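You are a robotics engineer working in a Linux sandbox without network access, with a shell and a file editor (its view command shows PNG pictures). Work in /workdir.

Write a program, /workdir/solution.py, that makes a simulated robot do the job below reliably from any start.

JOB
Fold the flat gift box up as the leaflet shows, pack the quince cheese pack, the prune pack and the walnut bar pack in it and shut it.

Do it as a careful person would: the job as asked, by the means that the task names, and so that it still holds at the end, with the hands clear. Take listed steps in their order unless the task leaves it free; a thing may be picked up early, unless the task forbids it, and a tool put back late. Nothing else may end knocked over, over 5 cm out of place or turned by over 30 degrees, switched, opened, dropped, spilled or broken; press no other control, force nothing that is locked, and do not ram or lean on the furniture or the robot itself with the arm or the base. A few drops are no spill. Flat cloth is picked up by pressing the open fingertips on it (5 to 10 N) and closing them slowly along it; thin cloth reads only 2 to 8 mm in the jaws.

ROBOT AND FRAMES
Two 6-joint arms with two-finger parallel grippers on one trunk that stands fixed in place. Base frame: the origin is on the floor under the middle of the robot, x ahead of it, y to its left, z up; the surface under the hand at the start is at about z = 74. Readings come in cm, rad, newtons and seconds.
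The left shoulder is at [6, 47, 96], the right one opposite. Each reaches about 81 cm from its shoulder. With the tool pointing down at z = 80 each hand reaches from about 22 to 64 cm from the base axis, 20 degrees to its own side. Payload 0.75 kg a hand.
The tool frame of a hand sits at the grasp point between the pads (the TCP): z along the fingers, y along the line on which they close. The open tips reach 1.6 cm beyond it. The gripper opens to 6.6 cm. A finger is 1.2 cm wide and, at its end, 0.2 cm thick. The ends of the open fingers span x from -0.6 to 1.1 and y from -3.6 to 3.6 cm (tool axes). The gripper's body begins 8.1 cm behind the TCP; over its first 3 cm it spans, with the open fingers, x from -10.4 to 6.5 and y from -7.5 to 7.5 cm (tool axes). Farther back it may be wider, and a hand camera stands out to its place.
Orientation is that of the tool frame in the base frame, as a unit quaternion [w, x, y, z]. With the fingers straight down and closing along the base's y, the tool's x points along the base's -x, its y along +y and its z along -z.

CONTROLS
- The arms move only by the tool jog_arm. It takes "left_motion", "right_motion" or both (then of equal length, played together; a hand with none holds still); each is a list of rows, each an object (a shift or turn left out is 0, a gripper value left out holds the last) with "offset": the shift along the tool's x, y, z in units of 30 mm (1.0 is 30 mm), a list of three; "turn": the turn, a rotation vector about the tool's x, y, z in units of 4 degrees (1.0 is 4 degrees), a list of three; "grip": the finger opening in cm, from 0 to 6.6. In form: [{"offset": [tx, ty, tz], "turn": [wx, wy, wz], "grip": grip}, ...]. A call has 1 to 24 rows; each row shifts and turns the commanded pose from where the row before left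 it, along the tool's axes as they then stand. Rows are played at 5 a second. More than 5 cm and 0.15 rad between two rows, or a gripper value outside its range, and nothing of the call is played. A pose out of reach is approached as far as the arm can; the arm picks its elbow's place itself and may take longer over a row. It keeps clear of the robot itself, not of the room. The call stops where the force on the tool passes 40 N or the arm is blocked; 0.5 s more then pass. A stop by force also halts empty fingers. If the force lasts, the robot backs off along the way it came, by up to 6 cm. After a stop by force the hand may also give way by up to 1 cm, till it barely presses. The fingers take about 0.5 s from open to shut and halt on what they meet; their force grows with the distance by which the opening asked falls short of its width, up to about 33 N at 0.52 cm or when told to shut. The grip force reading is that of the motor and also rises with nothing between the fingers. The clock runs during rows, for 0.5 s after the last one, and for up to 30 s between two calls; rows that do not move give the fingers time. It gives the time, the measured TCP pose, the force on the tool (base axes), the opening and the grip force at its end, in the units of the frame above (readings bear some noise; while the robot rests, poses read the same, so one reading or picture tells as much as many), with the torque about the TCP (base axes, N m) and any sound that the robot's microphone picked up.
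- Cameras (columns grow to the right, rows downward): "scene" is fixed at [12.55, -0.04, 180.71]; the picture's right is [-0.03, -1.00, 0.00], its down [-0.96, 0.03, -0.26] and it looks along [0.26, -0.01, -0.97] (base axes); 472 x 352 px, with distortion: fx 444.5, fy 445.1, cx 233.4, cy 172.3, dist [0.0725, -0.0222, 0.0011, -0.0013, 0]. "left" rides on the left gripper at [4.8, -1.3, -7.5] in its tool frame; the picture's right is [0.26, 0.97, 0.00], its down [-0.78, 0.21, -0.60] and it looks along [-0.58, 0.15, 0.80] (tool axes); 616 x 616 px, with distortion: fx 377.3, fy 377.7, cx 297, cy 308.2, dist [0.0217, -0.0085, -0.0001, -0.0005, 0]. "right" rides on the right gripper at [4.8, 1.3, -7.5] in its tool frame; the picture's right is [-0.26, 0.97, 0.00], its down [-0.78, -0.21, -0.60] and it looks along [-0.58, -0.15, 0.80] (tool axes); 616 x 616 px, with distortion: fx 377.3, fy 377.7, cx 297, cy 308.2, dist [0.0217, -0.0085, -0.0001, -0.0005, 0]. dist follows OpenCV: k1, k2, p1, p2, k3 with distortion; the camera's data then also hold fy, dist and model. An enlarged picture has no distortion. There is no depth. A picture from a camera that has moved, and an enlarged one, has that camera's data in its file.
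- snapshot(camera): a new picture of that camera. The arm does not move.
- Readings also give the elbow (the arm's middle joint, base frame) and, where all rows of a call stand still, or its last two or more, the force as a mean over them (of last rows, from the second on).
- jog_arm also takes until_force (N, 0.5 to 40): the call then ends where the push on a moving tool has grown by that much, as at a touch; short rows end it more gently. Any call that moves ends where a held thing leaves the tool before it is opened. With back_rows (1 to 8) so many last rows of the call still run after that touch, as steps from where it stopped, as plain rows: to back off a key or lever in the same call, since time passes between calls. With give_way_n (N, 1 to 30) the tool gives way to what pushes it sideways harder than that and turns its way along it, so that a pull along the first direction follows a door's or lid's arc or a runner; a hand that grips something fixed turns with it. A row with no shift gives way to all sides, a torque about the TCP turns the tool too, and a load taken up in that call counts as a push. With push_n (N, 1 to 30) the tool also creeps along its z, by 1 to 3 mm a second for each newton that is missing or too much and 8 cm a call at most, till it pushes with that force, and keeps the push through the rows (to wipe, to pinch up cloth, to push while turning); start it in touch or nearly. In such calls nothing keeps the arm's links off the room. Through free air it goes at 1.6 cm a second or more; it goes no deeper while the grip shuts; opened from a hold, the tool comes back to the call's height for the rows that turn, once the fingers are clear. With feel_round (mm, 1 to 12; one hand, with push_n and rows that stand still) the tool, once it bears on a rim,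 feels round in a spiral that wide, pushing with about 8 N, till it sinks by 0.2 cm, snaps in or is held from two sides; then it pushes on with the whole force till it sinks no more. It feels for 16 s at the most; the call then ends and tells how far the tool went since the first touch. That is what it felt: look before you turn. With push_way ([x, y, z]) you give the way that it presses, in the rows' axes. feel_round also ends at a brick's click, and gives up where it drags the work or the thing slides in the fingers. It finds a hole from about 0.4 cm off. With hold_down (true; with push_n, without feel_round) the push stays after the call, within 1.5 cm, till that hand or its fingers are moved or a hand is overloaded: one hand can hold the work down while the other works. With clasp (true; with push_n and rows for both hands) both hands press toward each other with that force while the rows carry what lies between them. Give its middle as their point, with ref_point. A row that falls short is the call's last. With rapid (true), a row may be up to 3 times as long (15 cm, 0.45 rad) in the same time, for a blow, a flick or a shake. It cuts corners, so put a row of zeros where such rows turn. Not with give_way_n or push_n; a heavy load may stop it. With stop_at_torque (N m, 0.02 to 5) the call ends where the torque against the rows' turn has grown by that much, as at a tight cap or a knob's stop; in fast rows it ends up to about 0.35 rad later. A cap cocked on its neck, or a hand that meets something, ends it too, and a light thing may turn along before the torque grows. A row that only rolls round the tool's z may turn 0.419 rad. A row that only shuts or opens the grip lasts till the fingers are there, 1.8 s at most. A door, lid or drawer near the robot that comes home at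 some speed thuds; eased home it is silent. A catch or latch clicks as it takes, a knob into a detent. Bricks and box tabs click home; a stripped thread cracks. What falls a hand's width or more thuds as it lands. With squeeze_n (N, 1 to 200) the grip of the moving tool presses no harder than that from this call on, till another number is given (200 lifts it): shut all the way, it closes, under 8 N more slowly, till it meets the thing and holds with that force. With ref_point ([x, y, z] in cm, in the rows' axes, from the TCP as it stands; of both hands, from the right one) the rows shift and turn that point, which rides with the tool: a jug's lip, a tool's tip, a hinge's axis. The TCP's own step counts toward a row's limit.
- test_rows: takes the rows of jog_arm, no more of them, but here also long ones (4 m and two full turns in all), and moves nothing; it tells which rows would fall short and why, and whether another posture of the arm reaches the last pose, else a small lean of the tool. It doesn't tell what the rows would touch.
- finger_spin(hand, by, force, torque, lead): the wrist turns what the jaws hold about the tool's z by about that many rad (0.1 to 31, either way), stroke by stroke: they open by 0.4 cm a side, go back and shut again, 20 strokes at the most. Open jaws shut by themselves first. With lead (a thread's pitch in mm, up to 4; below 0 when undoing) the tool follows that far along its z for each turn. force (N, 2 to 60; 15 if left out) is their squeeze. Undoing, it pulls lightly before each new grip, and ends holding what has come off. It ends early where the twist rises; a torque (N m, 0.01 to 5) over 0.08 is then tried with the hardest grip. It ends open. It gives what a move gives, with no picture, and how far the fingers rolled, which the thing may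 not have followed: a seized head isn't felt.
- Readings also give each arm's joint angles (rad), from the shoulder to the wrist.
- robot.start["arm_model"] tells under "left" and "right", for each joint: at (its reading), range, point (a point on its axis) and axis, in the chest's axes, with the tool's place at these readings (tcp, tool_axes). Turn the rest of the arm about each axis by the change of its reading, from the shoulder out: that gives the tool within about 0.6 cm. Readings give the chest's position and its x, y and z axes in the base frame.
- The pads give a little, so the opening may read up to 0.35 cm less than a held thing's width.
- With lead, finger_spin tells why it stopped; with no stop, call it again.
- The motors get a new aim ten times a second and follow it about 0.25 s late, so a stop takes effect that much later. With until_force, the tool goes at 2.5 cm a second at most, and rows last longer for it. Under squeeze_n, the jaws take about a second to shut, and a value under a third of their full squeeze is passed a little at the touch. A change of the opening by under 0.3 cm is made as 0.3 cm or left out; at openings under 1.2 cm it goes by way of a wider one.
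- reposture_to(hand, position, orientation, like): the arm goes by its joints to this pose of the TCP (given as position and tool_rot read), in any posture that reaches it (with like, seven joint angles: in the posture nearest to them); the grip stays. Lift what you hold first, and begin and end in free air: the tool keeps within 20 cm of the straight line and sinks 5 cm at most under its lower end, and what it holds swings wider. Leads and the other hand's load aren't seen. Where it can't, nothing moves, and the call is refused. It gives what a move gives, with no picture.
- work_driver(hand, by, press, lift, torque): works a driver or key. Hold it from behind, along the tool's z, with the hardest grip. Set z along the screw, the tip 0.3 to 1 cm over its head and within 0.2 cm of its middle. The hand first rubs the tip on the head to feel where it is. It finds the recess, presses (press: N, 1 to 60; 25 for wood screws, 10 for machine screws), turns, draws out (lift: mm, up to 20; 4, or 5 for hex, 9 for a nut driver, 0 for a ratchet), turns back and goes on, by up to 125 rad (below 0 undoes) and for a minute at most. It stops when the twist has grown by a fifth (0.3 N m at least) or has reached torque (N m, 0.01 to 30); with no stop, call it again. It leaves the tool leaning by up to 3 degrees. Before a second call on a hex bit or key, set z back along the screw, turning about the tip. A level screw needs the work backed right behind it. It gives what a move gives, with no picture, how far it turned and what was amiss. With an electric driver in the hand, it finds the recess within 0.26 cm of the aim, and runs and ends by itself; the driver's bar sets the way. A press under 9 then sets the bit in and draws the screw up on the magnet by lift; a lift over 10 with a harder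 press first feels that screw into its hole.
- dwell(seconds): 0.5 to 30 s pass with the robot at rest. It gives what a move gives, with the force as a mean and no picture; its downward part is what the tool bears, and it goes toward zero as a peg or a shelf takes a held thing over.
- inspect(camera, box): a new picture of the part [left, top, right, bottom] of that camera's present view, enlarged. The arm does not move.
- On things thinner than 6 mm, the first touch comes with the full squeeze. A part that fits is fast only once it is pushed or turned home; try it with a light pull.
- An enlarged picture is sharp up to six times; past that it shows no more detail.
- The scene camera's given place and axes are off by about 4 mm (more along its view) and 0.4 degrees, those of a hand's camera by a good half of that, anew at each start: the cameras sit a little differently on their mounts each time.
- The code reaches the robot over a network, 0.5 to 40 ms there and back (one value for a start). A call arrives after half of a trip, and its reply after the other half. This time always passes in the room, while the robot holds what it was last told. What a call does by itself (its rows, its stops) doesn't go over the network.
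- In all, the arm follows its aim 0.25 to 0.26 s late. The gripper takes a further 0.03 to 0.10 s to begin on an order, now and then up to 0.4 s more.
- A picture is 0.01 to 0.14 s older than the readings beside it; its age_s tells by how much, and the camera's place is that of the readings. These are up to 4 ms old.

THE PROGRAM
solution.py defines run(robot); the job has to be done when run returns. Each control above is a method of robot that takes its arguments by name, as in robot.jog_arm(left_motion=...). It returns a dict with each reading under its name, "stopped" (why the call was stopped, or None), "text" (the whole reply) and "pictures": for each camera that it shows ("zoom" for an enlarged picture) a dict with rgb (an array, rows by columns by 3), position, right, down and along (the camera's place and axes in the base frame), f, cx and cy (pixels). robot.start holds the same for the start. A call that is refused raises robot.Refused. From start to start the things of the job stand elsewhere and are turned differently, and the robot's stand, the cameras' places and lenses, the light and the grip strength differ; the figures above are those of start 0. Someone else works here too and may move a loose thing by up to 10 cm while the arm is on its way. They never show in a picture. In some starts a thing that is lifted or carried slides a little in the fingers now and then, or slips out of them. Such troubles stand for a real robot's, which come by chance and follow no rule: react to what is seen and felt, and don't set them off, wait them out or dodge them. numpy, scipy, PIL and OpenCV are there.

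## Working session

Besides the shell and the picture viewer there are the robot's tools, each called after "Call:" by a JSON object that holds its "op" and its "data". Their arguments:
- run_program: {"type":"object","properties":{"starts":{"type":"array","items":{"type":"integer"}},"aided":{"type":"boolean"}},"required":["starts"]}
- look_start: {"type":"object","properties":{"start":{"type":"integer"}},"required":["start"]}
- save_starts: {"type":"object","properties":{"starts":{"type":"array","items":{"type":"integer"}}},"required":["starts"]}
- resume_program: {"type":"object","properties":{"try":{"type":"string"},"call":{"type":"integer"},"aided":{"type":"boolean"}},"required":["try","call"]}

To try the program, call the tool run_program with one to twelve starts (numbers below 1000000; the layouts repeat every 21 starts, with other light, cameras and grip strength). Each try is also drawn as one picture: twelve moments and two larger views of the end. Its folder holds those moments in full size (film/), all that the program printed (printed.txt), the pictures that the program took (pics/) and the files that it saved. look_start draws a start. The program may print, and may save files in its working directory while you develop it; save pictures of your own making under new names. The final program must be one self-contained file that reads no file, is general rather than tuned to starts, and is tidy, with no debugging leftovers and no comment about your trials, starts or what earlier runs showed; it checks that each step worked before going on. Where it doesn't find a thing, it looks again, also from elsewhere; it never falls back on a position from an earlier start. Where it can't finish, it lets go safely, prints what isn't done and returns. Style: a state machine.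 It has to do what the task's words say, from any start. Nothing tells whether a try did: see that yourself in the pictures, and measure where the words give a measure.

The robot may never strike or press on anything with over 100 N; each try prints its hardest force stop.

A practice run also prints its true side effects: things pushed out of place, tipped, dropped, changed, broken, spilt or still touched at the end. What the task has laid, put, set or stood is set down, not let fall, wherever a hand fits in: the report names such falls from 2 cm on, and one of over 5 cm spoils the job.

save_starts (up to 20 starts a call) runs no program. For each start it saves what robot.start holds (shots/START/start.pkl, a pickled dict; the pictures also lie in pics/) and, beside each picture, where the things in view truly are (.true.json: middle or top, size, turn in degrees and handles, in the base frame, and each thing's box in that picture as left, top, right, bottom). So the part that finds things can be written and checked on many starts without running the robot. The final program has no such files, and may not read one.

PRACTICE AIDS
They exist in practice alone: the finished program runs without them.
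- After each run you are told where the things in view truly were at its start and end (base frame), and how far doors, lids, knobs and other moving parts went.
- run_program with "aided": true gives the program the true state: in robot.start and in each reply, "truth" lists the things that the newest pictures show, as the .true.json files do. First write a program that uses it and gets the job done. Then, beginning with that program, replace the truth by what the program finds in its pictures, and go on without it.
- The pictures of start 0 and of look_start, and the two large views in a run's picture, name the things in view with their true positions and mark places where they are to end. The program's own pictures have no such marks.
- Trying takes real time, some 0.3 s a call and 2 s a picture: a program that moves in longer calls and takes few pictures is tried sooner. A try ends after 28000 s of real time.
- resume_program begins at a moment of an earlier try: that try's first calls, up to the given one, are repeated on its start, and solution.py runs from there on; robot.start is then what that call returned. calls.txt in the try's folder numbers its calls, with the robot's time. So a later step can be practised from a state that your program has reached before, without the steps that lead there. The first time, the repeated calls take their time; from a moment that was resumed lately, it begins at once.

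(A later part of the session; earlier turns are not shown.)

```bash
cd /workdir/dev; sed -n 1,440p job.py
```

```text
X, Y = np.array([1.0, 0, 0]), np.array([0, 1.0, 0])
CLEAR_Y = -23.0


def leaning(toward, angle):
    """The direction of fingers whose hand leans toward a level direction."""
    c, s = polar(angle)
    return -c * UP - s * unit(toward)


class Job(Arms):
    def __init__(self, robot):
        super().__init__(robot)
        self.holding, self.packs, self.done, self.tries = {}, {}, set(), 0
        self.casts, self.whole = {cam: [] for cam in ('scene', *HANDS)}, None

    # ---- seeing

    def view(self, cam, region=None):
        if region is None:
            pic = self.call('snapshot', camera=cam)['pictures'][cam]
        else:
            pic = self.call('inspect', camera=cam, box=[int(v) for v in region])['pictures']['zoom']
        view = View(pic, cam) if cam == 'scene' else View(pic, cam, self.read_joints(cam), self.read(cam))
        arms = [self.balls(h)[:FINGERS] if h == cam else silhouette(h, self.posture(h), self.opening(h)) for h in HANDS]
        view.screens = np.vstack(arms) + [0, 0, 0, 0.2]
        self.est.admit(view)
        if len(self.casts[cam]) < 3:
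            self.casts[cam] += colour_casts(view, TABLE)
        view.balance(np.median(self.casts[cam] or [0.0]))
        view.screens = np.vstack([view.screens] + [pack.balls() for pack in self.packs.values()])
        return view

    def overhead(self, points):
        """An enlarged scene picture of these points."""
        whole = self.est.admit(self.whole)
        u = whole.project(np.array(points, float))
        size = np.array([whole.w, whole.h])
        half = size * np.clip(np.max((np.ptp(u, axis=0) + 24) / size), 0.17, 1) / 2
        middle = np.clip((u.min(0) + u.max(0)) / 2, half, size - half)
        return self.view('scene', np.r_[middle - half, middle + half])

    def look(self, views, **seek):
        """Updates the estimate from these views; the folds in seek are sought between two angles."""
        views = [self.view(w) if isinstance(w, str) else w for w in views]
        best = None
        for slack, reaches in ((0.08, (20, 12, 8, 5, 4, 3)), (0.7, (60, 40, 25, 15, 8, 5, 3))):
            est = copy.deepcopy(self.est)
            est.loosen(slack, 2 * slack)
            x = est.fit(views, reaches, skip=[k for name in seek for k in BELOW[name]])[0] if seek else est.x
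            for name, (low, high) in seek.items():
                angle, _ = est.scan(views, x, name, low, high)
                est.expect(4, **{name: angle})
                x[est.index(name)] = angle
            est.x, est.C, share, good = est.fit(views, (8, 5, 4, 3) if seek else reaches, x)
            if best is None or good > 1.2 * best[1] + 5:
                best = share, good, est
            if share > 0.6:
                break
        share, good, est = best
        if share > 0.25:
            self.est = est
        self.seen('+'.join(w.cam[0] for w in views) + ('*' if slack > .5 else ''), share, good)
        return share

    def confirm(self, h, **seek):
        """Looks from a hand before it touches the box; a plan is void once the box has gone elsewhere."""
        before = self.est.box().p
        share = self.look([h], **seek)
        if share < 0.3:
            share = self.look([self.overhead(self.corners())])
        if share < 0.3 or np.linalg.norm(self.est.box().p - before) > 2.5:
            raise Setback('the box is not where it was')

    def angle(self, name):
        return self.est.x[self.est.index(name)]

    # ---- aims in the box's frame

    def place(self, point, z, y, grip, at=(0, 0, TIP), force=(0, 0, 0)):
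        """The aim that puts the tool's point `at` on a point of the box's frame, whose heights count from the table."""
        box = self.est.box()
        R = box.R @ tool(z, y)
        return Aim(box.p - UP * CARD / 2 + box.R @ np.array(point, float) - R @ np.array(at, float), R, grip, box.R @ np.array(force, float), at)

    def against(self, name, angles, point, z, y, grip, finger=0, depth=1.2, push=0.0, clear=0.0):
        """The aim at which a finger (0: both) touches a panel's outer face, reaching past a point of its edge."""
        Rp, tp = panel_frames(dict(self.est.box().ang, **angles))[name]
        R, at = tool(z, y), np.array([0, finger * grip / 2, TIP])
        tip = Rp @ [*point, 0] + tp + depth * R[:, 2]
        pts = (tip + (finger_edges(grip, (finger,) if finger else (1, -1)) - at) @ R.T - tp) @ Rp
        over = pts[inside(PANELS[name][3], pts[:, 0], pts[:, 1]), 2]
        tip = tip - Rp[:, 2] * ((over.max() if len(over) else 0) + CARD / 2 + clear)
        return self.place(tip + UP * CARD / 2, z, y, grip, at, Rp[:, 2] * push)

    def toward_shoulder(self, h, point):
        box = self.est.box()
        return unit(((MIRROR[h] @ SHOULDER - box.p) @ box.R - np.array([point[0], point[1], 0])) * [1, 1, 0])

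    def presses(self, h, spots, grip=5.0):
        """Aims for pressing on the base with both fingertips, the handier ones first."""
        for lean in (25, 35, 15, 45):
            for swing in (0, 30, -30, 60, -60):
                for spot in spots:
                    toward = rot(UP, swing) @ self.toward_shoulder(h, spot)
                    yield self.place([*spot, CARD + 0.6 * polar(lean)[1]], leaning(toward, lean), np.cross(UP, toward) * -1, grip)

    def rank(self, h, options, way, spots, enough, folds, moves):
        """For each move of the box: the room of the first option whose way has enough, that option, and a press for the other hand."""
        box, presses = self.est.box().bent(folds), {}
        best, picks = np.full(len(moves[0]), -9.0), [(None, None)] * len(moves[0])
        for option in options:
            room, balls = swept(h, way(*option), self.room, box, moves)
            room = np.minimum(room, enough)
            if spots is not None and (room > best).any():
                where = tuple(spots(*option))
                presses[where] = presses.get(where) or list(self.beside(OTHER[h], where, box, moves))
                choices = ((np.minimum(own, gap(balls, filled) + 0.2), press) for own, filled, press in presses[where])
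            else:
                choices = [(room, None)]
            for left, press in choices:
                both = np.minimum(room, left)
                for i in np.flatnonzero(both > best):
                    best[i], picks[i] = both[i], (option, press)
                if (best >= room).all():
                    break
            if (best >= enough).all():
                break
        return best, picks

    def choose(self, h, options, way, spots=None, enough=1.0, least=-1.0, folds=()):
        best, picks = self.rank(h, options, way, spots, enough, folds, STAY)
        return (best[0], *picks[0]) if best[0] > least else (best[0], None, None)

    def beside(self, g, spots, box, moves):
        for press in self.presses(g, spots):
            own, filled = swept(g, [press, press.moved(UP * 6)], self.room, box, moves)
            shanks = np.delete(filled[:FINGERS], [0, FINGERS // 2], 0)
            yield np.minimum(own, box_gap(shanks, box) + 1.2), filled, press

    def corners(self):
        Rs, ts = self.est.box().frames()
        return np.array([t + R @ [*c, 0] for R, t, panel in zip(Rs, ts, PANELS.values()) for c in panel[3]])

    def standing(self, moves, footing):
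        """How well the box stands after each move; at its point `footing`, a fingertip must not come down on the table's edge."""
        room = self.room.box_gap(moved_by(moves, self.corners()))
        if footing is not None:
            room = np.minimum(room, np.abs(moved_by(moves, [self.est.box().point('base', *footing)])[:, 0, 0] - self.room.near_edge) - 0.4)
        return room

    def best_place(self, wish, h, options, way, spots, footing, folds):
        """The place for the box that leaves the hands most room and is near the wish, and that room."""
        here, places = self.est.x[PLACE].copy(), np.vstack([[*wish, 0], self.room.places()])
        turns = np.array([Rz(yaw) for yaw in places[:, 2]])
        moves = turns, places * [1, 1, 0] - turns @ [*wish, 0]
        self.est.x[PLACE] = places[0]
        rooms = np.minimum(self.rank(h, options, way, spots, 1.8, folds, moves)[0], self.standing(moves, footing))
        self.est.x[PLACE] = here
        best = 1 + np.argmax((rooms - 0.05 * np.linalg.norm((places - places[0]) * [1, 0.7, 15], axis=1))[1:])
        return places[best], rooms[best]

    def arrange(self, wish, h, options, way, spots=None, footing=None, folds=()):
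        """Chooses an option and a press; where the hands have too little room, first slides the box to a better place."""
        best = None
        for attempt in range(5):
            room, option, press = self.choose(h, options, way, spots, 1.3, folds=folds)
            room = min(room, self.standing(STAY, footing)[0], self.est.box().p[1] - self.room.least_y + 2.5)
            log('   choose', h, round(room, 1), option, '' if press is None else f1(np.r_[(press.p + press.R[:, 2] * TIP - self.est.box().p) @ self.est.box().R, press.R[:, 2] @ self.est.box().R]))
            if room < 0.9 and best is None:
                best = self.best_place(wish, h, options, way, spots, footing, folds)
                log('   place', f1(best[0], 2), round(best[1], 1))
            if room >= 0.9 or room > max(-0.3, min(0.9, best[1] - 0.4) - 0.2 * attempt):
                return option, press
            if best[1] < -0.3:
                break
            (self.carry_box if 'front' in self.done else self.drag)(*best[0])
        raise Setback('the hands have no room')

    def hold(self, h, press, force=11):
        before = self.est.box().p
        self.travel(h, press.moved(UP * 6))
        self.confirm(h)
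        press = press.moved(self.est.box().p - before)
        self.go({h: [press.moved(UP * 1.0), press.moved(0, force=-3 * UP), press.moved(0, force=-force * UP)]}, step=2)
        self.holding[h] = self.aim[h]

    def let_go(self, h):
        if self.holding.pop(h, None) is None:
            return
        a = self.aim[h]
        if a.grip == 0:
            self.go({h: [a.moved(0, 4.0)] * 2 + [self.backed(a.moved(0, 4.0), 6.5)]}, step=2)
        else:
            self.go({h: [a.moved(0), a.moved(UP * 6)]}, step=2)

    def withdraw(self):
        """Takes both hands out of the scene camera's view, the working one first."""
        for h in sorted(HANDS, key=lambda h: h in self.holding):
            self.let_go(h)
            if np.linalg.norm(self.aim[h].p - self.home(h).p) > 1:
                self.travel(h, self.home(h))

    def survey(self, **seek):
        self.withdraw()
        before = copy.deepcopy(self.est)
        share = self.look([self.overhead(self.corners())], **seek)
        if share < 0.5:
            first, self.est = self.est, before
            self.find(range(-40, 41, 2))
            if self.look([self.overhead(self.corners())], **seek) < share:
                self.est = first

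    def find(self, turns):
        self.whole = self.view('scene')
        place, score = find_box(self.whole, self.est.box(), turns)
        log('   find', f1(place, 2), round(float(score), 2))
        if score < 0.25:
            raise Setback('the box is not in sight')
        for i, sd in enumerate((1.5, 1.5, 0.04)):
            self.est.reset(i, place[i], sd)

    def braced(self, h, force):
        """The holding aim of the other hand, set against a push of this one."""
        a = self.holding[OTHER[h]]
        return a.moved(0, force=a.force - 0.75 * force * [1, 1, 0])

    # ---- folding

    def edge_aim(self, edge, lean, flip, tilt, angle, push=0.0, lift=0.0, out=0.0, high=0.0):
        """The outer fingertip on a flat panel's edge as it swings up, pushing toward its crease."""
        crease, outward, length, along = edge
        c, s = polar(angle)
        radial, tangent = c * outward + s * UP, c * UP - s * outward
        z = -UP - outward * tand(tilt) - along * tand(lean)
        point = crease + (length + out) * radial + UP * (0.05 + 0.6 * polar(abs(lean))[1] * 0.5 + high)
        return self.place(point, z, flip * outward, 6.6, (0, flip * 3.3, TIP), lift * tangent - push * radial)

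    def prise_way(self, edge, lean, flip, top, tilt=5):
        def aim(*args, **kw):
            return self.edge_aim(edge, lean, flip, tilt, *args, **kw)
        return [aim(0, out=0.8, high=6), aim(0, out=1.0), aim(top), aim(top - 10, out=1.5)]

    def engage(self, h, edge, lean, flip, tilt, push):
        """Sets a fingertip on the table and pushes it against a flat panel's edge."""
        def aim(*args, **kw):
            return self.edge_aim(edge, lean, flip, tilt, 0, *args, **kw)
        self.travel(h, aim(out=0.9, high=6))
        self.confirm(h)
        self.go({h: [aim(out=0.9, high=1.5)]})
        self.est.loosen(0.1, 0.3)
        self.look([h])
        self.go({h: [aim(out=0.7, high=0.5), aim(lift=-3, out=0.7)]})
        self.show('down', h)
        for part in (0.55, 1):
            a = aim(push * part, -3)
            self.go({h: [a], OTHER[h]: [self.braced(h, a.force)]})
        self.show('in', h)

    def prise(self, h, edge, lean, flip, top, tilt=5, push=8.5, lift=3.5):
        """Lifts a flat panel by the friction of a fingertip that pushes on its edge."""
        def aim(*args, **kw):
            return self.edge_aim(edge, lean, flip, tilt, *args, **kw)
        g = OTHER[h]
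        self.engage(h, edge, lean, flip, tilt, push)
        angles = top * np.linspace(0, 1, 24) ** 1.5
        way = [aim(a, push, lift * min(1, a * edge[2] / 110)) for a in angles]
        self.play({h: way, g: [self.braced(h, a.force) for a in way]})
        self.show('up', h)
        lag = -self.miss(h) @ self.est.box().R @ (polar(top)[0] * UP - polar(top)[1] * edge[1])
        if lag > 0.5:
            more = aim(top, push, lift + min(5, 3.5 * lag))
            self.play({h: self.between(way[-1], [more], step=0.5) * 2, g: [self.braced(h, more.force)]})
            self.show('more', h)
        self.go({h: [aim(top, out=0.3), aim(top - 10, out=1.5)], g: [self.holding[g]]})
        self.est.loosen(0.4, 1.5)

    def side_push(self, name, place, lean, flip, angle, **kw):
        """The outer finger on a side or a wing, to push it over inward."""
        s, crease, edge = -PANELS[name][2][1], PANELS[name][1][0], max(PANELS[name][3], key=lambda c: abs(c[0]))[0]
        depth = min(1.2 + max(0, angle - 90) / 65, abs(edge - crease) * polar(min(angle, 90))[1] - 0.3)
        z = -UP - s * X * tand(10) - Y * tand(lean)
        return self.against(name, {name: angle, 'back': 0, 'lid': 0}, (edge, place), z, flip * s * X, 3.6, flip, max(depth, 0.3), **kw)

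    def lay_over(self, h, name, option, top, force):
        """Pushes a side or a wing far over and holds it there, so that it springs back no farther than upright."""
        def push(angle, **kw):
            return self.side_push(name, *option, angle, **kw)
        a, outward = min(self.angle(name), 80), self.est.box().R @ X * -PANELS[name][2][1]
        self.go({h: [push(a).moved(outward * 0.9)]})
        self.settle(h, 0.3)
        self.go({h: [push(a)] + [push(b, push=min(2.5, (b - a) / 10)) for b in np.linspace(a, 134, 20)]})
        for _ in range(4):
            self.go({h: [push(top, push=force)]}, step=0.5)
            self.show('over', h)
            short = self.miss(h)[2]
            if short < 0.1 or force > 16:
                break
            force += min(4, 1 + 5 * short)
        self.dwell(10)
        self.show('held', h)
        self.go({h: [push(b) for b in np.linspace(top, 80, 10)] + [push(80).moved(UP * 5)]})
        self.est.loosen(0.3, 1)
        self.est.expect(8, **{name: 0.59 * top})

    def fold_side(self, name, h='left'):
        s, top = 1 if name == 'far' else -1, 150
        def edge(place):
            return np.array([s * 8.65, place, 0]), s * X, 5.07, Y
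        def way(place, lean, flip):
            pushes = [self.side_push(name, place, lean, flip, a) for a in (18, 90, top)]
            return self.prise_way(edge(place), lean, flip, 55) + [pushes[0].moved(self.est.box().R @ X * s * 0.9)] + pushes[1:]
        options = [(place, lean, flip) for lean in (4, 10, 0, -6) for place in (0, 3, -3, 6, -6) for flip in (-s, s)]
        option, press = self.arrange((35 if s > 0 else 40, 4), h, options, way, lambda place, *_: [(-s * d, place + e) for e in (0, -2) for d in (2, 4)], (s * 14.4, 0))
        self.hold(OTHER[h], press, 13)
        if self.angle(name) < 12:
            self.prise(h, edge(option[0]), *option[1:], 55, push=8.5 + self.tries)
            self.look([h], **{name: (0, 45)})
        else:
            self.travel(h, self.side_push(name, *option, min(self.angle(name), 80)).moved(self.est.box().R @ X * s * 0.9 + UP * 6))
            self.confirm(h)
        if self.angle(name) < 12:
            raise Setback('the side did not come up')
        self.lay_over(h, name, option, top, 6.0)
        self.est.expect(8, **{name + '_fe': -15, name + '_be': -15})
        self.survey(**{name: (15, 105)})

    def pinch(self, name, angles, point, inward, flip, grip):
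        """The aim whose fingertips lie on both faces of a panel at this point of the blank, pointing along `inward`."""
        Rp, tp = panel_frames(dict(self.est.box().ang, **angles))[name]
        aim = self.place(Rp @ [*point, 0][:3] + tp + UP * CARD / 2, Rp @ [*inward, 0], flip * Rp[:, 2], grip)
        aim.folds = angles
        return aim

    @staticmethod
    def backed(a, distance):
        return a.moved(-a.R[:, 2] * distance)

    def shut(self, h, a):
        self.play({h: [a.moved(0, 0.0)] * 3})
        if not 0.03 < self.opening(h) < 0.6:
            raise Setback('the card is not between the fingers')

    def fold_ear(self, name, top=142):
        side, h = PANELS[name][0], 'right' if name.endswith('fe') else 'left'
        s, e = (1 if side == 'far' else -1), SIDE[h]
        def aim(flip, angle, grip=0.0, lean=88):
            return self.pinch(name, {name: angle, side: lean}, (s * 11.6, e * 12.4), (-s, 0), flip, grip)
        def astride(flip):
            upright, leant = aim(flip, a, 3.0), aim(flip, a, 3.0, self.angle(side))
            return upright.moved(leant.p - upright.p)
        def way(flip):
            return [astride(flip)] + [aim(flip, b) for b in np.linspace(a, top, 6)]
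        a = self.angle(name)
        (flip,), press = self.arrange((34 if s > 0 else 38, 4), h, [(1,), (-1,)], way, lambda _: [(0, -e * 3), (0, -e * 5), (-s * 2.5, -e * 4)])
        self.hold(OTHER[h], press, 9)
        self.travel(h, self.backed(astride(flip), 4))
        self.confirm(h)
        self.go({h: [astride(flip)]}, step=1.5)
        self.shut(h, self.aim[h])
        self.show('shut', h)
        self.go({h: [aim(flip, b) for b in np.linspace(a, top, 22)]}, turn=7)
        self.show('ear', h)
        self.dwell(8)
        self.go({h: [aim(flip, b) for b in np.linspace(top, 84, 9)]}, turn=7)
        self.go({h: [aim(flip, 84, 2.0), aim(flip, 84, 2.0), self.backed(aim(flip, 84, 2.0), 4)]})
        self.est.loosen(0.3, 1)
        self.est.expect(3, **{side: 87, name: 83})
        self.survey()

    def raise_front(self, h='right'):
        edge = np.array([0, -14.93, 0]), -Y, 4.79, X
        def held(flip, front, grip=0.0):
            return self.pinch('inner', {'front': front, 'top': 0, 'inner': 55 * (1 - front / 92)}, (0, -17.9), (0, 1), flip, grip)
        def way(flip):
            return self.prise_way(edge, 0, flip, 58, 25) + [held(-flip, a) for a in (0, 45, 92)]
        (flip,), press = self.arrange((35, 4), h, [(1,), (-1,)], way, lambda _: [(0, 3), (0, 5), (0, 1)])
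        self.hold(OTHER[h], press, 13)
        if self.angle('inner') < 12:
            self.prise(h, edge, 0, flip, 58, 25, push=7.5 + self.tries)
            self.est.expect(3, front=0, top=0)
            self.look([h], inner=(0, 50))
        else:
            self.travel(h, self.edge_aim(edge, 0, flip, 25, 48, out=2.5, high=3))
            self.confirm(h)
        if self.angle('inner') < 12:
            raise Setback('the inner wall did not come up')
        shut = held(-flip, 0)
        under = shut.moved(-shut.R[:, 1] * flip * 1.35, 3.0)
        low = self.place([0, -20.0, 0.7], shut.R[:, 2] @ self.est.box().R, shut.R[:, 1] @ self.est.box().R, 3.0, (0, flip * 1.5, TIP))
        self.go({h: [low.moved(self.est.box().R @ [0, -1.0, 1.0]), low, under]}, step=1)
        self.show('under', h)
        self.play({h: [shut.moved(-shut.R[:, 1] * flip * (g / 2 - 0.15), g) for g in (2.2, 1.3)]})
        self.shut(h, shut)
        self.show('shut', h)
        self.go({h: [held(-flip, a) for a in np.linspace(0, 92, 20)]})
        self.show('front up', h)
        self.dwell(5)
        self.go({h: [held(-flip, a) for a in np.linspace(92, 60, 5)] + [held(-flip, 60, 3.0)] * 2 + [self.backed(held(-flip, 60, 3.0), 4)]})
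        self.est.loosen(0.3, 1)
        self.est.expect(3, front=47, top=4, inner=17)
        self.survey(front=(0, 90))

    def crease_top(self, h='right'):
        """Bends the crease at the front wall's top, with the pads over the narrow strip beyond it."""
        def held(flip, front, top, grip=0.0):
            return self.pinch('top', {'front': front, 'top': top}, (0, -14.36), (0, 1), flip, grip)
        def astride(flip):
            return held(flip, self.angle('front'), self.angle('top') + self.angle('inner') / 2, 3.5)
        def way(flip):
            return [self.backed(astride(flip), 7), astride(flip), held(flip, 35, 50), held(flip, 20, 100)]
        (flip,), press = self.arrange((35, 4), h, [(1,), (-1,)], way, lambda _: [(0, 3), (0, 5), (0, 1)])
        self.hold(OTHER[h], press, 12)
        self.travel(h, self.backed(astride(flip), 7))
        self.confirm(h)
        self.go({h: [self.backed(astride(flip), 3)]})
        self.look([h])
        self.go({h: [astride(flip)]}, step=1)
        self.settle(h)
        a = self.angle('front')
        self.shut(h, astride(flip))
        self.show('shut', h)
        self.go({h: [held(flip, np.interp(b, [0, 100], [a, 20]), b) for b in np.linspace(10, 50, 8)]})
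        self.show('top', h)
        self.go({h: [held(flip, np.interp(b, [0, 100], [a, 20]), b) for b in np.linspace(50, 100, 8)]})
        self.show('top', h)
        self.dwell(5)
        loose = held(flip, 40, 65, 3.5)
        self.go({h: [held(flip, 40, 65), loose, loose, self.backed(loose, 7)]})
        self.est.loosen(0.3, 1)
        self.est.expect(5, front=38, top=48, inner=19)
        self.look([h])

    def roll_front(self, h='right'):
        def on(flip, front, top, inner, tilt, grip, push=0.0, clear=0.0):
            Rp, tp = panel_frames({'front': front, 'top': top, 'inner': inner})['inner']
            point = Rp @ [0, -18.4, -0.3 - clear] + tp + UP * CARD / 2
            return self.place(point, -UP + Y * tand(tilt), flip * Y, grip, (0, flip * grip / 2, TIP), push * Rp[:, 2])
        def start(flip, clear):
            return on(flip, *[self.angle(n) for n in ('front', 'top', 'inner')], 20, 6.0, clear=clear)
```

```bash
cd /workdir/dev; sed -n 440,864p job.py
```

```text
            return on(flip, *[self.angle(n) for n in ('front', 'top', 'inner')], 20, 6.0, clear=clear)
        def squeeze(flip, grip, height=0.6, out=0.0):
            return self.place([0, grip / 2 - 9.31 - out, height], -UP, flip * Y, grip)
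        def rolling(flip):
            return [on(flip, 72, 65, 30, 20, 6.0, 1.5), on(flip, 90, 75, 35, 20, 5.6, 3), on(flip, 90, 88, 55, 3, 4.4, 4)]
        def way(flip):
            return [start(flip, 2.2)] + rolling(flip) + [squeeze(flip, 1.0)]
        (flip,), press = self.arrange((35, 4), h, [(1,), (-1,)], way, lambda _: [(0, 3), (0, 5), (0, 1)])
        if OTHER[h] not in self.holding:
            self.hold(OTHER[h], press, 12)
        self.travel(h, start(flip, 2.2).moved(UP * 3))
        self.go({h: [start(flip, 2.2)]})
        self.settle(h, 0.3)
        self.go({h: [start(flip, 0)]})
        self.go({h: rolling(flip)}, step=0.6, turn=3)
        self.show('bend', h)
        self.go({h: [squeeze(flip, 4.4, 1.5, 1.0), squeeze(flip, 4.0, out=0.6), squeeze(flip, 3.4)]}, step=0.6)
        self.show('low', h)
        self.play({h: [squeeze(flip, g) for g in (2.8, 2.2, 1.7, 1.3) for _ in range(2)]})
        self.play({h: [squeeze(flip, 1.0).moved(0, 0.0)] * 4})
        self.show(f'squeeze {self.fine()}', h)
        if not 0.5 < self.opening(h) < 1.3:
            raise Setback('the inner wall has not rolled in')
        self.go({h: [squeeze(flip, 1.0).moved(0, 3.0)] * 2 + [squeeze(flip, 1.0, 7.5).moved(0, 3.0)]})
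        self.est.loosen(0.3, 1)
        self.est.expect(2, front=90, far=89, near=89, far_fe=90, near_fe=90, top=80, inner=100)

    def seat_tabs(self, h='right'):
        """Presses on the double wall's top, over both tabs."""
        def aim(flip, lean, height, force=0.0):
            return self.place([0, -8.45, height], leaning(-Y, lean), flip * X, 6.6, force=-force * UP)
        _, (flip, lean), _ = self.choose(h, [(f, a) for a in (0, 5) for f in (1, -1)], lambda f, a: [aim(f, a, 5.4)])
        self.travel(h, aim(flip, lean, 8.5))
        self.look([h])
        self.go({h: [aim(flip, lean, 6.2)]})
        self.settle(h)
        self.go({h: [aim(flip, lean, 5.5, 4)]})
        self.go({h: [aim(flip, lean, 5.5, 10)]})
        self.dwell(2)
        self.show('seat ' + self.fine(), h)
        self.go({h: [aim(flip, lean, 5.6), aim(flip, lean, 9)]})
        self.est.expect(2, top=88, inner=91)
        self.survey()

    def clamp(self, carry, h='right'):
        """Takes the box by its double wall; gives the aims that `carry` makes of the grasp."""
        def grasp(slant, flip):
            c, n = polar(slant)
            return self.pinch('front', {}, (0, -10.8, 0.33), (n, c), flip, 4.5)
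        if h in self.holding and self.holding[h].grip == 0:
            return carry(self.holding[h])
        self.let_go(h)
        _, option, _ = self.choose(h, [(a, f) for a in (10, 25, 0, -15) for f in (1, -1)], lambda *o: [grasp(*o)] + carry(grasp(*o))[3::4])
        if option is None:
            raise Setback('the box is out of reach')
        self.travel(h, self.backed(grasp(*option), 6.5))
        self.confirm(h)
        self.go({h: [grasp(*option)]}, step=1.5)
        self.settle(h)
        self.play({h: [grasp(*option).moved(0, 0.0, -2 * UP)] * 3})
        self.show('clamp', h)
        self.holding[h] = self.aim[h]
        if not 0.5 < self.opening(h) < 1.3:
            raise Setback('the double wall is not between the fingers')
        return carry(self.aim[h])

    def tipped(self, a, tilts):
        """The aims of a hand that holds the box and tips it about its front edge."""
        box, aims = self.est.box(), []
        pivot = box.p + box.R @ [0, -9.31, -CARD / 2]
        for tilt in tilts:
            turn = rot(box.R @ X, tilt)
            aims.append(Aim(pivot + turn @ (a.p - pivot), turn @ a.R, a.grip, a.force))
            aims[-1].folds = {'tilt': tilt}
        return aims

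    def slid(self, a, place, n=21):
        """The aims of a hand that takes the box along to a place."""
        box, aims = self.est.box(), []
        for t in np.linspace(0, 1, n):
            turn = Rz((place[2] - box.yaw) * t)
            aims.append(Aim(box.p + turn @ (a.p - box.p) + t * np.array([*(place[:2] - box.p[:2]), 0]), turn @ a.R, a.grip, a.force))
            aims[-1].folds = None
        return aims

    def carry_box(self, *place):
        self.withdraw()
        self.go({'right': self.clamp(lambda a: self.slid(a, place))})
        self.holding['right'] = self.aim['right']
        self.est.x[PLACE] = place
        self.est.loosen(0.7, 2)
        self.survey()

    def guide(self, name, point, slants, stages, rest, h='left', tilt=0):
        """Pinches a part of the lid and leads it through stages of the folds' angles, holds it at the last, and lets it go at rest."""
        def aim(slant, flip, angles, grip=0.0):
            c, n = polar(slant)
            return self.pinch(name, angles, point, (n, -c), flip, grip)
        def path(slant, flip, marks, n):
            ends = list(itertools.accumulate([{**self.est.box().ang, 'tilt': tilt}] + marks, lambda a, b: {**a, **b}))
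            return [aim(slant, flip, {k: a[k] + (b[k] - a[k]) * t for k in a}) for a, b in zip(ends, ends[1:]) for t in np.linspace(0, 1, n + 1)[1:]]
        def way(slant, flip):
            return [self.backed(aim(slant, flip, {'tilt': tilt}, 5.0), 6)] + path(slant, flip, stages + [rest], 3)
        (slant, flip), _ = self.arrange((37, -3), h, [(a, f) for a in slants for f in (1, -1)], way)
        g = OTHER[h]
        if tilt or g not in self.holding:
            tipping = self.clamp(lambda a: self.tipped(a, np.linspace(0, tilt, 13)))
        if tilt:
            self.play({g: tipping})
            self.est.tilt = tilt
            self.est.expect(3, back=self.angle('back'))
            self.show('tipped', g)
        self.travel(h, self.backed(aim(slant, flip, {}, 5.5), 6))
        self.confirm(h)
        self.go({h: [aim(slant, flip, {}, 5.5)]}, step=1.5)
        self.shut(h, self.aim[h])
        self.show('shut', h)
        aims = path(slant, flip, stages + [rest], 12)
        if tilt:
            self.play({h: aims[:12], g: tipping[-2::-1]})
            self.est.tilt, aims = 0.0, aims[12:]
            self.show('level', 'both')
        self.go({h: aims[:-12]}, turn=7)
        self.show(name, h)
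        self.dwell(6)
        loose = aims[-1].moved(0, 4.0)
        self.go({h: aims[-12:] + [loose, loose, self.backed(loose, 7)]}, turn=7)
        self.est.loosen(0.3, 1)
        self.est.expect(5, **{'back': self.angle('back'), 'lid': self.angle('lid'), **rest})

    def raise_back(self):
        self.guide('flap', (0, 33.3), (15, 0, 30), [{'tilt': 0, 'back': 33}, {'back': 90, 'lid': 5}], {'back': 36, 'lid': -1}, tilt=20)
        self.survey(back=(0, 60))

    def fold_wing(self, name, top=115):
        s = 1 if name == 'far_wing' else -1
        self.guide(name, (s * 11.0, 27.2), (-20 * s, -35 * s, -10 * s), [{name: top}], {name: 0.58 * top})
        self.survey(**{name: (0, 90)})

    def crease_wing(self, name, h='left'):
        """Lays a wing over onto the lid, which the other hand holds down."""
        outward, top = self.est.box().R @ X * -PANELS[name][2][1], 156 + 3 * self.tries
        def way(*o):
            aims = [self.side_push(name, *o, a) for a in (60, 90, top)]
            for a in aims:
                a.folds = {'back': 0, 'lid': 0}
            return [aims[0].moved(outward * 1.2 + UP * 5)] + aims
        options = [(place, lean, flip) for lean in (15, 25, 5) for place in (24, 26, 22) for flip in (1, -1)]
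        option, press = self.arrange((37, -4), h, options, way, lambda *_: [(0, 16), (0, 15), (-2, 15), (2, 15)], folds={'back': 0, 'lid': 0})
        self.hold(OTHER[h], press, 13)
        self.est.expect(2, back=0, lid=0)
        self.travel(h, way(*option)[0])
        self.confirm(h)
        self.lay_over(h, name, option, top, 3.5)
        self.survey(**{name: (50, 110)})

    def fold_flap(self, top=120):
        self.guide('flap', (0, 33.3), (15, 30, 0), [{'back': 20, 'flap': 60}, {'back': 10, 'flap': top}], {'back': 20, 'flap': 0.58 * top})
        self.survey(flap=(0, 90))

    def drag(self, x, y, yaw):
        """Slides the box under pressing fingertips to another place; it takes both hands to turn it."""
        box = self.est.box()
        def carried(a, t):
            turn = Rz((yaw - box.yaw) * t)
            p = box.p + turn @ (a.p - box.p) + t * np.array([x - box.p[0], y - box.p[1], 0])
            return Aim(p, turn @ a.R, a.grip, a.force)
        def handiest(h, spots):
            best = 0.0, None
            for press in self.presses(h, spots):
                (room,), filled = swept(h, [press], self.room, box)
                shanks = np.delete(filled[:FINGERS], [0, FINGERS // 2], 0)
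                room = min(room, box_gap(shanks, box) + 0.6, *swept(h, [carried(press, t) for t in (0, 0.5, 1)], self.room)[0])
                best = max(best, (room, press), key=lambda b: b[0])
                if best[0] >= 1:
                    break
            return best[1]
        lid_flat = abs(self.angle('back')) + abs(self.angle('lid')) < 8
        presses = {'right': handiest('right', [(0, -3), (-3, -3)]), 'left': handiest('left', [(0, 22), (-3, 22)]) if lid_flat else None}
        if None in presses.values():
            yaw = box.yaw
            presses = next(({h: a} for h in HANDS if (a := handiest(h, [(0, 0), (-3, 3 * SIDE[h])]))), None)
            if presses is None:
                raise Setback('neither hand can slide the box')
        for h, press in presses.items():
            self.hold(h, press, 5)
        ways = {h: [carried(self.aim[h], t) for t in np.linspace(0, 1, 21)] for h in presses}
        self.play(ways)
        self.play({h: [way[-1].moved(-self.miss(h) * [1, 1, 0], force=way[-1].force)] for h, way in ways.items()})
        self.show('dragged', 'both')
        self.aim.update({h: way[-1] for h, way in ways.items()})
        self.est.x[PLACE] = x, y, yaw
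        self.est.loosen(1, 3)
        self.survey()

    def stand_lid(self, h='left', tilt=12):
        """Pushes the lid up from behind, so that it comes to rest nearly upright."""
        def aim(swing, flip, back, lid, tipped=0, **kw):
            pitch = np.interp(back + lid, [20, 128], [28, 55])
            z = rot(UP, swing) @ [0, -polar(pitch)[0], -polar(pitch)[1]]
            folds = {'back': back, 'lid': lid, 'tilt': tipped}
            a = self.against('lid', folds, (0, 29.6), z, flip * np.cross(z, UP), 0.0, 0, 0.0, **kw)
            a.folds = folds
            return a
        def start(*o):
            return aim(*o, self.angle('back'), self.angle('lid'), tilt, clear=1.5)
        def way(*o):
            return [start(*o).moved(self.est.box().R @ [0, 5, 1]), start(*o), aim(*o, 55, 0), aim(*o, 90, 38)]
        option, _ = self.arrange((37, -3), h, [(a, f) for a in (0, 15, 30) for f in (-1, 1)], way)
        tipping = self.clamp(lambda a: self.tipped(a, np.linspace(0, tilt, 6)))
        self.play({OTHER[h]: tipping})
        self.est.tilt = tilt
        self.travel(h, way(*option)[0])
        self.go({h: [start(*option), aim(*option, self.angle('back'), 0, tilt)]})
        self.show('under', h)
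        self.play({OTHER[h]: tipping[::-1]})
        self.est.tilt = 0.0
        rise = [aim(*option, a, 0, push=0.5) for a in np.linspace(self.angle('back') + 2 * tilt, 90, 14)]
        self.go({h: rise + [aim(*option, 90, a, push=0.7) for a in np.linspace(0, 38, 7)]}, turn=7)
        self.show('stood', h)
        self.dwell(8)
        self.go({h: [aim(*option, 90 - 48 * t, 38 - 22 * t) for t in np.linspace(0, 1, 10)] + [aim(*option, 42, 16, clear=5)]}, turn=7)
        self.est.expect(4, back=42, lid=16)
        self.survey(back=(0, 70))

    # ---- packing

    def floor(self, place):
        box = self.est.box()
        within = place is not None and (np.abs((np.r_[place, 0] - box.p) @ box.R)[:2] < 8.6).all()
        return TABLE + CARD * within

    def sight(self, name, view, near=None, within=13.0):
        def allowed(P):
            close = True if near is None else np.linalg.norm(P[:, :2] - near.p[:2], axis=1) < within + 4
            return (P[:, 0] > self.room.near_edge - 2) & (P[:, 0] < 68) & (np.abs(P[:, 1]) < 60) & close
        pack, share = find_pack(view, name, self.floor, allowed)
        self.seen_pack(name, view, pack, share)
        if share > 0.7:
            self.packs[name] = pack
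        return pack, share

    def locate(self, name, h='right'):
        """Finds a pack in the scene picture, with both hands out of the way, or else from a hand."""
        self.withdraw()
        self.packs.pop(name, None)
        self.whole = self.view('scene')
        pack, _ = self.sight(name, self.whole)
        if pack is not None and self.sight(name, self.overhead(pack.corners(3)), pack, 4)[1] > 0.7:
            return self.packs[name]
        for spot in ([] if pack is None else [pack.p[:2]]) + [self.est.box().p[:2], (36, -34), (50, -24), (34, -16)]:
            above = self.vantage(h, spot)
            if above is not None:
                self.travel(h, above)
                if self.sight(name, self.view(h))[1] > 0.7:
                    return self.packs[name]
        raise Setback(f'the {name} pack is not in sight')

    def vantage(self, h, spot):
        """An aim from which the hand's camera looks down on a spot of the table."""
        outward = unit((np.r_[spot, 0] - MIRROR[h] @ SHOULDER) * [1, 1, 0])
        aims = [Aim(np.r_[spot, 94] - outward * d, tool(leaning(-outward, lean), np.cross(UP, outward)), 6.6) for d, lean in ((6, 0), (12, 15), (20, 30))]
        _, option, _ = self.choose(h, [(a,) for a in aims], lambda a: [a], least=0.5)
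        return option and option[0]

    def grasp(self, pack, lean, flip, grip, lift=0.0):
        along = Rz(pack.yaw) @ X
        R = tool(leaning(along, lean), flip * np.cross(UP, along))
        middle = pack.p + UP * (pack.size[2] - 0.9 + 0.4 * abs(polar(lean)[1]) + lift)
        return Aim(middle - R[:, 2] * 0.8, R, grip)

    def transfer(self, pack, goal, lean, flip, turns):
        """The aims that carry a pack to its goal, no higher than other packs and the box demand."""
        box, aims = self.est.box(), []
        turn = (goal.yaw - pack.yaw + math.pi / 2) % math.pi - math.pi / 2 + turns * math.pi
        for t in np.linspace(0, 1, 2 + int(max(np.linalg.norm(goal.p - pack.p) / 2, abs(turn) / 0.13))):
            there = Pack(pack.name, *(pack.p + t * (goal.p - pack.p))[:2], pack.yaw + t * turn, TABLE, pack.size)
            free = np.linalg.norm(np.maximum(np.abs((there.p - box.p) @ box.R)[:2] - 9.3, 0)) - 5
            aims.append(self.grasp(there, lean, flip, 0.0, np.clip(9.5 - free, 3.6, 7.6) if self.angle('far') > 45 else 3.6))
        return aims, Pack(pack.name, *goal.p[:2], pack.yaw + turn, goal.p[2], pack.size)

    def move_pack(self, name, goal_of, h='right'):
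        pack = self.packs[name]
        def way(lean, flip, turns):
            aims, goal = self.transfer(pack, goal_of(), lean, flip, turns)
            return [self.grasp(pack, lean, flip, 6.6, 9), self.grasp(pack, lean, flip, 6.6)] + aims[::3] + [aims[-1], self.grasp(goal, lean, flip, 6.0)]
        options = [(a * s, f, n) for a in (0, 12, 24, 35) for n in (0, 1, -1) for s in (1, -1)[:1 + (a > 0)] for f in (1, -1)]
        room, option, _ = self.choose(h, options, way, enough=1.5, least=0.0)
        log('   pack', name, room, option)
        if option is None:
            raise Setback(f'the {name} pack is out of reach')
        lean, flip, turns = option
        wide = min(6.6, pack.size[1] + (2.0 if pack.p[2] == TABLE else 1.3))
        for _ in range(3):
            hover = self.grasp(pack, lean, flip, wide, 9)
            self.travel(h, hover.moved(hover.R[:, 0] * 2))
            seen, share = self.sight(name, self.view(h), pack)
            if share <= 0.7:
                raise Setback(f'the {name} pack is not where it was')
            seen.yaw = pack.yaw + (seen.yaw - pack.yaw + math.pi / 2) % math.pi - math.pi / 2
            pack, shift = seen, np.linalg.norm(seen.p - pack.p)
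            if shift < 2:
                break
        self.go({h: [self.grasp(pack, lean, flip, wide, 3)]})
        self.settle(h, 0.25)
        self.go({h: [self.grasp(pack, lean, flip, wide)]}, step=1.5)
        self.play({h: [self.grasp(pack, lean, flip, 0.0)] * 6}, squeeze_n=15)
        self.show('grasp', h)
        if abs(self.opening(h) - pack.size[1] + 0.1) > 0.45:
            raise Setback(f'the {name} pack is not between the fingers')
        self.carrying = True
        del self.packs[name]
        aims, goal = self.transfer(pack, goal_of(), *option)
        self.go({h: aims}, turn=8)
        if goal.p[2] > TABLE:
            self.packs[name] = Pack(name, *goal.p[:2], goal.yaw, TABLE + 7.6)
            self.look([h])
            aims, goal = self.transfer(goal, goal_of(), lean, flip, 0)
        self.go({h: [aims[-1], self.grasp(goal, lean, flip, 0.0, 3)]})
        self.settle(h, 0.25)
        self.go({h: [self.grasp(goal, lean, flip, 0.0, 0.5), self.grasp(goal, lean, flip, 0.0).moved(0, force=-2 * UP)]}, step=1)
        self.show('down', h)
        self.carrying, self.packs[name] = False, goal
        loose = self.grasp(goal, lean, flip, pack.size[1] + 0.9)
        self.play({h: [loose] * 3}, squeeze_n=200)
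        self.go({h: [loose.moved(UP * 5), self.grasp(goal, lean, flip, 6.6, 9)]})
        del self.packs[name]
        if self.sight(name, self.view(h), goal)[1] <= 0.7:
            self.locate(name)

    def berth(self, name):
        x, y, turn = {'quince': (3.3, 3.5, 90), 'prune': (-3.4, 2.9, 90), 'walnut': (2.8, -4.0, 0)}[name]
        box = self.est.box()
        return Pack(name, *(box.p + box.R @ [x, y, 0])[:2], box.yaw + math.radians(turn), TABLE + CARD)

    def parking(self, name):
        """The nearest free place for a pack that is clear of where the box is folded."""
        pack = self.packs[name]
        others = [other for other in self.packs.values() if other is not pack]
        spots = [Pack(name, x, y, yaw, TABLE, pack.size) for x in range(28, 52, 2) for y in range(-46, -26) for yaw in (pack.yaw, 0.0)]
        for spot in sorted(spots, key=lambda s: np.linalg.norm(s.p - pack.p) + 2 * (s.yaw != pack.yaw)):
            if (spot.corners()[:, 1].max() < CLEAR_Y - 1.5 and self.room.on_table(spot.corners(2))
                    and not any(other.covers(spot.balls()[:, :3], 5).any() for other in others)):
                return spot
        raise Setback('there is no free place on the table')

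    def packed(self, name):
        """Whether a pack lies flat inside the box's walls."""
        pack, box = self.packs[name], self.est.box()
        return pack.size[2] < 3 and (np.abs((pack.corners() - box.p) @ box.R)[:, :2] < [8.1, 8.6]).all()

    # ---- shutting

    def tuck(self, flip, lid, flap, force=0.0):
        """One fingertip on the flap and the other on the lid, astride the crease between them."""
        frames = panel_frames({'back': 89, 'lid': lid, 'flap': flap})
        (Rl, _), (Rf, tf) = frames['lid'], frames['flap']
        z, y = np.array([0, polar(55)[0], -polar(55)[1]]), np.array([0, polar(55)[1], polar(55)[0]])
        reach = (3.0 * y @ -Rl[:, 2] + CARD / 2 * (Rf[:, 2] @ Rl[:, 2] - 1)) / (Rf[:, 1] @ Rl[:, 2])
        point = Rf @ [0, 31.3 + reach, -CARD / 2] + tf + 3.0 * y + UP * CARD / 2
        a = self.place(point, z, flip * y, 3.0, (0, flip * 1.5, TIP), force * z)
        a.folds = {'back': 89, 'lid': lid, 'flap': flap}
        return a

    def lid_press(self, flip, lid, pitch, grip, force=0.0):
        """The rear fingertip on the lid, near its front edge."""
        Rl, tl = panel_frames({'back': 89, 'lid': lid})['lid']
        z, y = np.array([0, polar(pitch)[0], -polar(pitch)[1]]), np.array([0, polar(pitch)[1], polar(pitch)[0]])
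        return self.place(Rl @ [0, 28.9, -CARD / 2] + tl + UP * CARD / 2, z, flip * y, grip, (0, flip * grip / 2, TIP), -force * UP)

    def block(self, flip, push=0.0, clear=0.0):
        """Both fingertips behind the back wall."""
        return self.against('back', {'back': 90}, (0, 13.0), leaning(Y, 30), flip * X, 6.6, 0, 0.0, push, clear)

    def lower_lid(self):
        def aim(flip, back, lid, **kw):
            a = self.against('lid', {'back': back, 'lid': lid}, (0, np.interp(lid, [38, 68], [27, 23.5])), leaning(Y, np.interp(back + lid, [50, 158], [50, 25])), flip * X, 4.0, 0, 0.0, **kw)
            a.folds = {'back': back, 'lid': lid}
            return a
        def rest():
            return self.angle('back'), self.angle('lid')
        (flip,), _ = self.arrange((37, -3), 'left', [(1,), (-1,)], lambda f: [aim(f, *rest(), clear=5), aim(f, *rest()), aim(f, 90, 38), aim(f, 90, 68)])
        self.travel('left', aim(flip, *rest(), clear=5))
        self.confirm('left')
        self.settle('left', 0.3)
        self.go({'left': [aim(flip, *np.array(rest()) * (1 - t) + t * np.array([90, 30]), push=0.5) for t in np.linspace(0, 1, 14)]}, turn=7)
        self.show('upright', 'left')
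        self.go({'left': [aim(flip, 90, a, push=1.0) for a in np.linspace(30, 68, 16)]})
        self.settle('left', 0.3)
        self.show('lower', 'left')
        self.est.loosen(0.5, 1.5)
        self.est.expect(3, back=88, lid=68)

    def tuck_flap(self):
        _, (flip,), _ = self.choose('right', [(1,), (-1,)], lambda f: [self.tuck(f, 68, 66), self.tuck(f, 84, 95), self.lid_press(f, 91, 85, 5.0)])
        self.travel('right', self.backed(self.tuck(flip, self.angle('lid'), self.angle('flap')), 6))
        self.look(['right'])
        lid, flap = self.angle('lid'), self.angle('flap')
        self.go({'right': [self.backed(self.tuck(flip, lid, flap), 0.3)]}, step=1.5)
        self.settle('right')
        self.show('astride', 'both')
        side = 1 if self.aim['left'].R[:, 1] @ self.est.box().R[:, 0] > 0 else -1
        self.go({'left': [self.aim['left'].moved(UP * 2), self.block(side, clear=2).moved(UP * 5), self.block(side, clear=1.2)]})
        self.settle('left')
        self.go({'left': [self.block(side, clear=0.2)]})
        self.show('behind', 'both')
        steps = np.linspace(0, 1, 10)
        self.go({'right': [self.tuck(flip, lid + (71 - lid) * t, flap + (104 - flap) * t, 2 * t) for t in steps]})
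        self.settle('right')
        self.show('tucked', 'both')
        self.go({'right': [self.tuck(flip, 71 + 8 * t, 104 - 2 * t, 2) for t in steps[::2]]})
        self.show('entering', 'both')
        self.go({'right': [self.tuck(flip, 79 + 5 * t, 102 - 8 * t, 2) for t in steps[::2]]})
        self.show('lowered', 'both')
        self.play({'right': [self.lid_press(flip, 84 + 2 * t, 55 + 30 * t, 3.0 + 0.4 * round(5 * t), 2) for t in steps]})
        self.show('pivoted', 'both')
        self.go({'right': [self.lid_press(flip, 91, 85, 5.0, 6)]}, step=0.5)
        self.show('pressed', 'both')
        self.dwell(10)
        self.go({'right': [self.lid_press(flip, 90, 85, 5.0), self.lid_press(flip, 90, 85, 5.0).moved(UP * 6)],
                 'left': [self.block(side, clear=1.5), self.block(side, clear=2.0).moved(UP * 6)]})
        self.show('off', 'both')
        self.est.loosen(0.3, 1)
        self.est.expect(2, back=89, lid=90, flap=86, far_wing=90, near_wing=90)
        self.survey()
```

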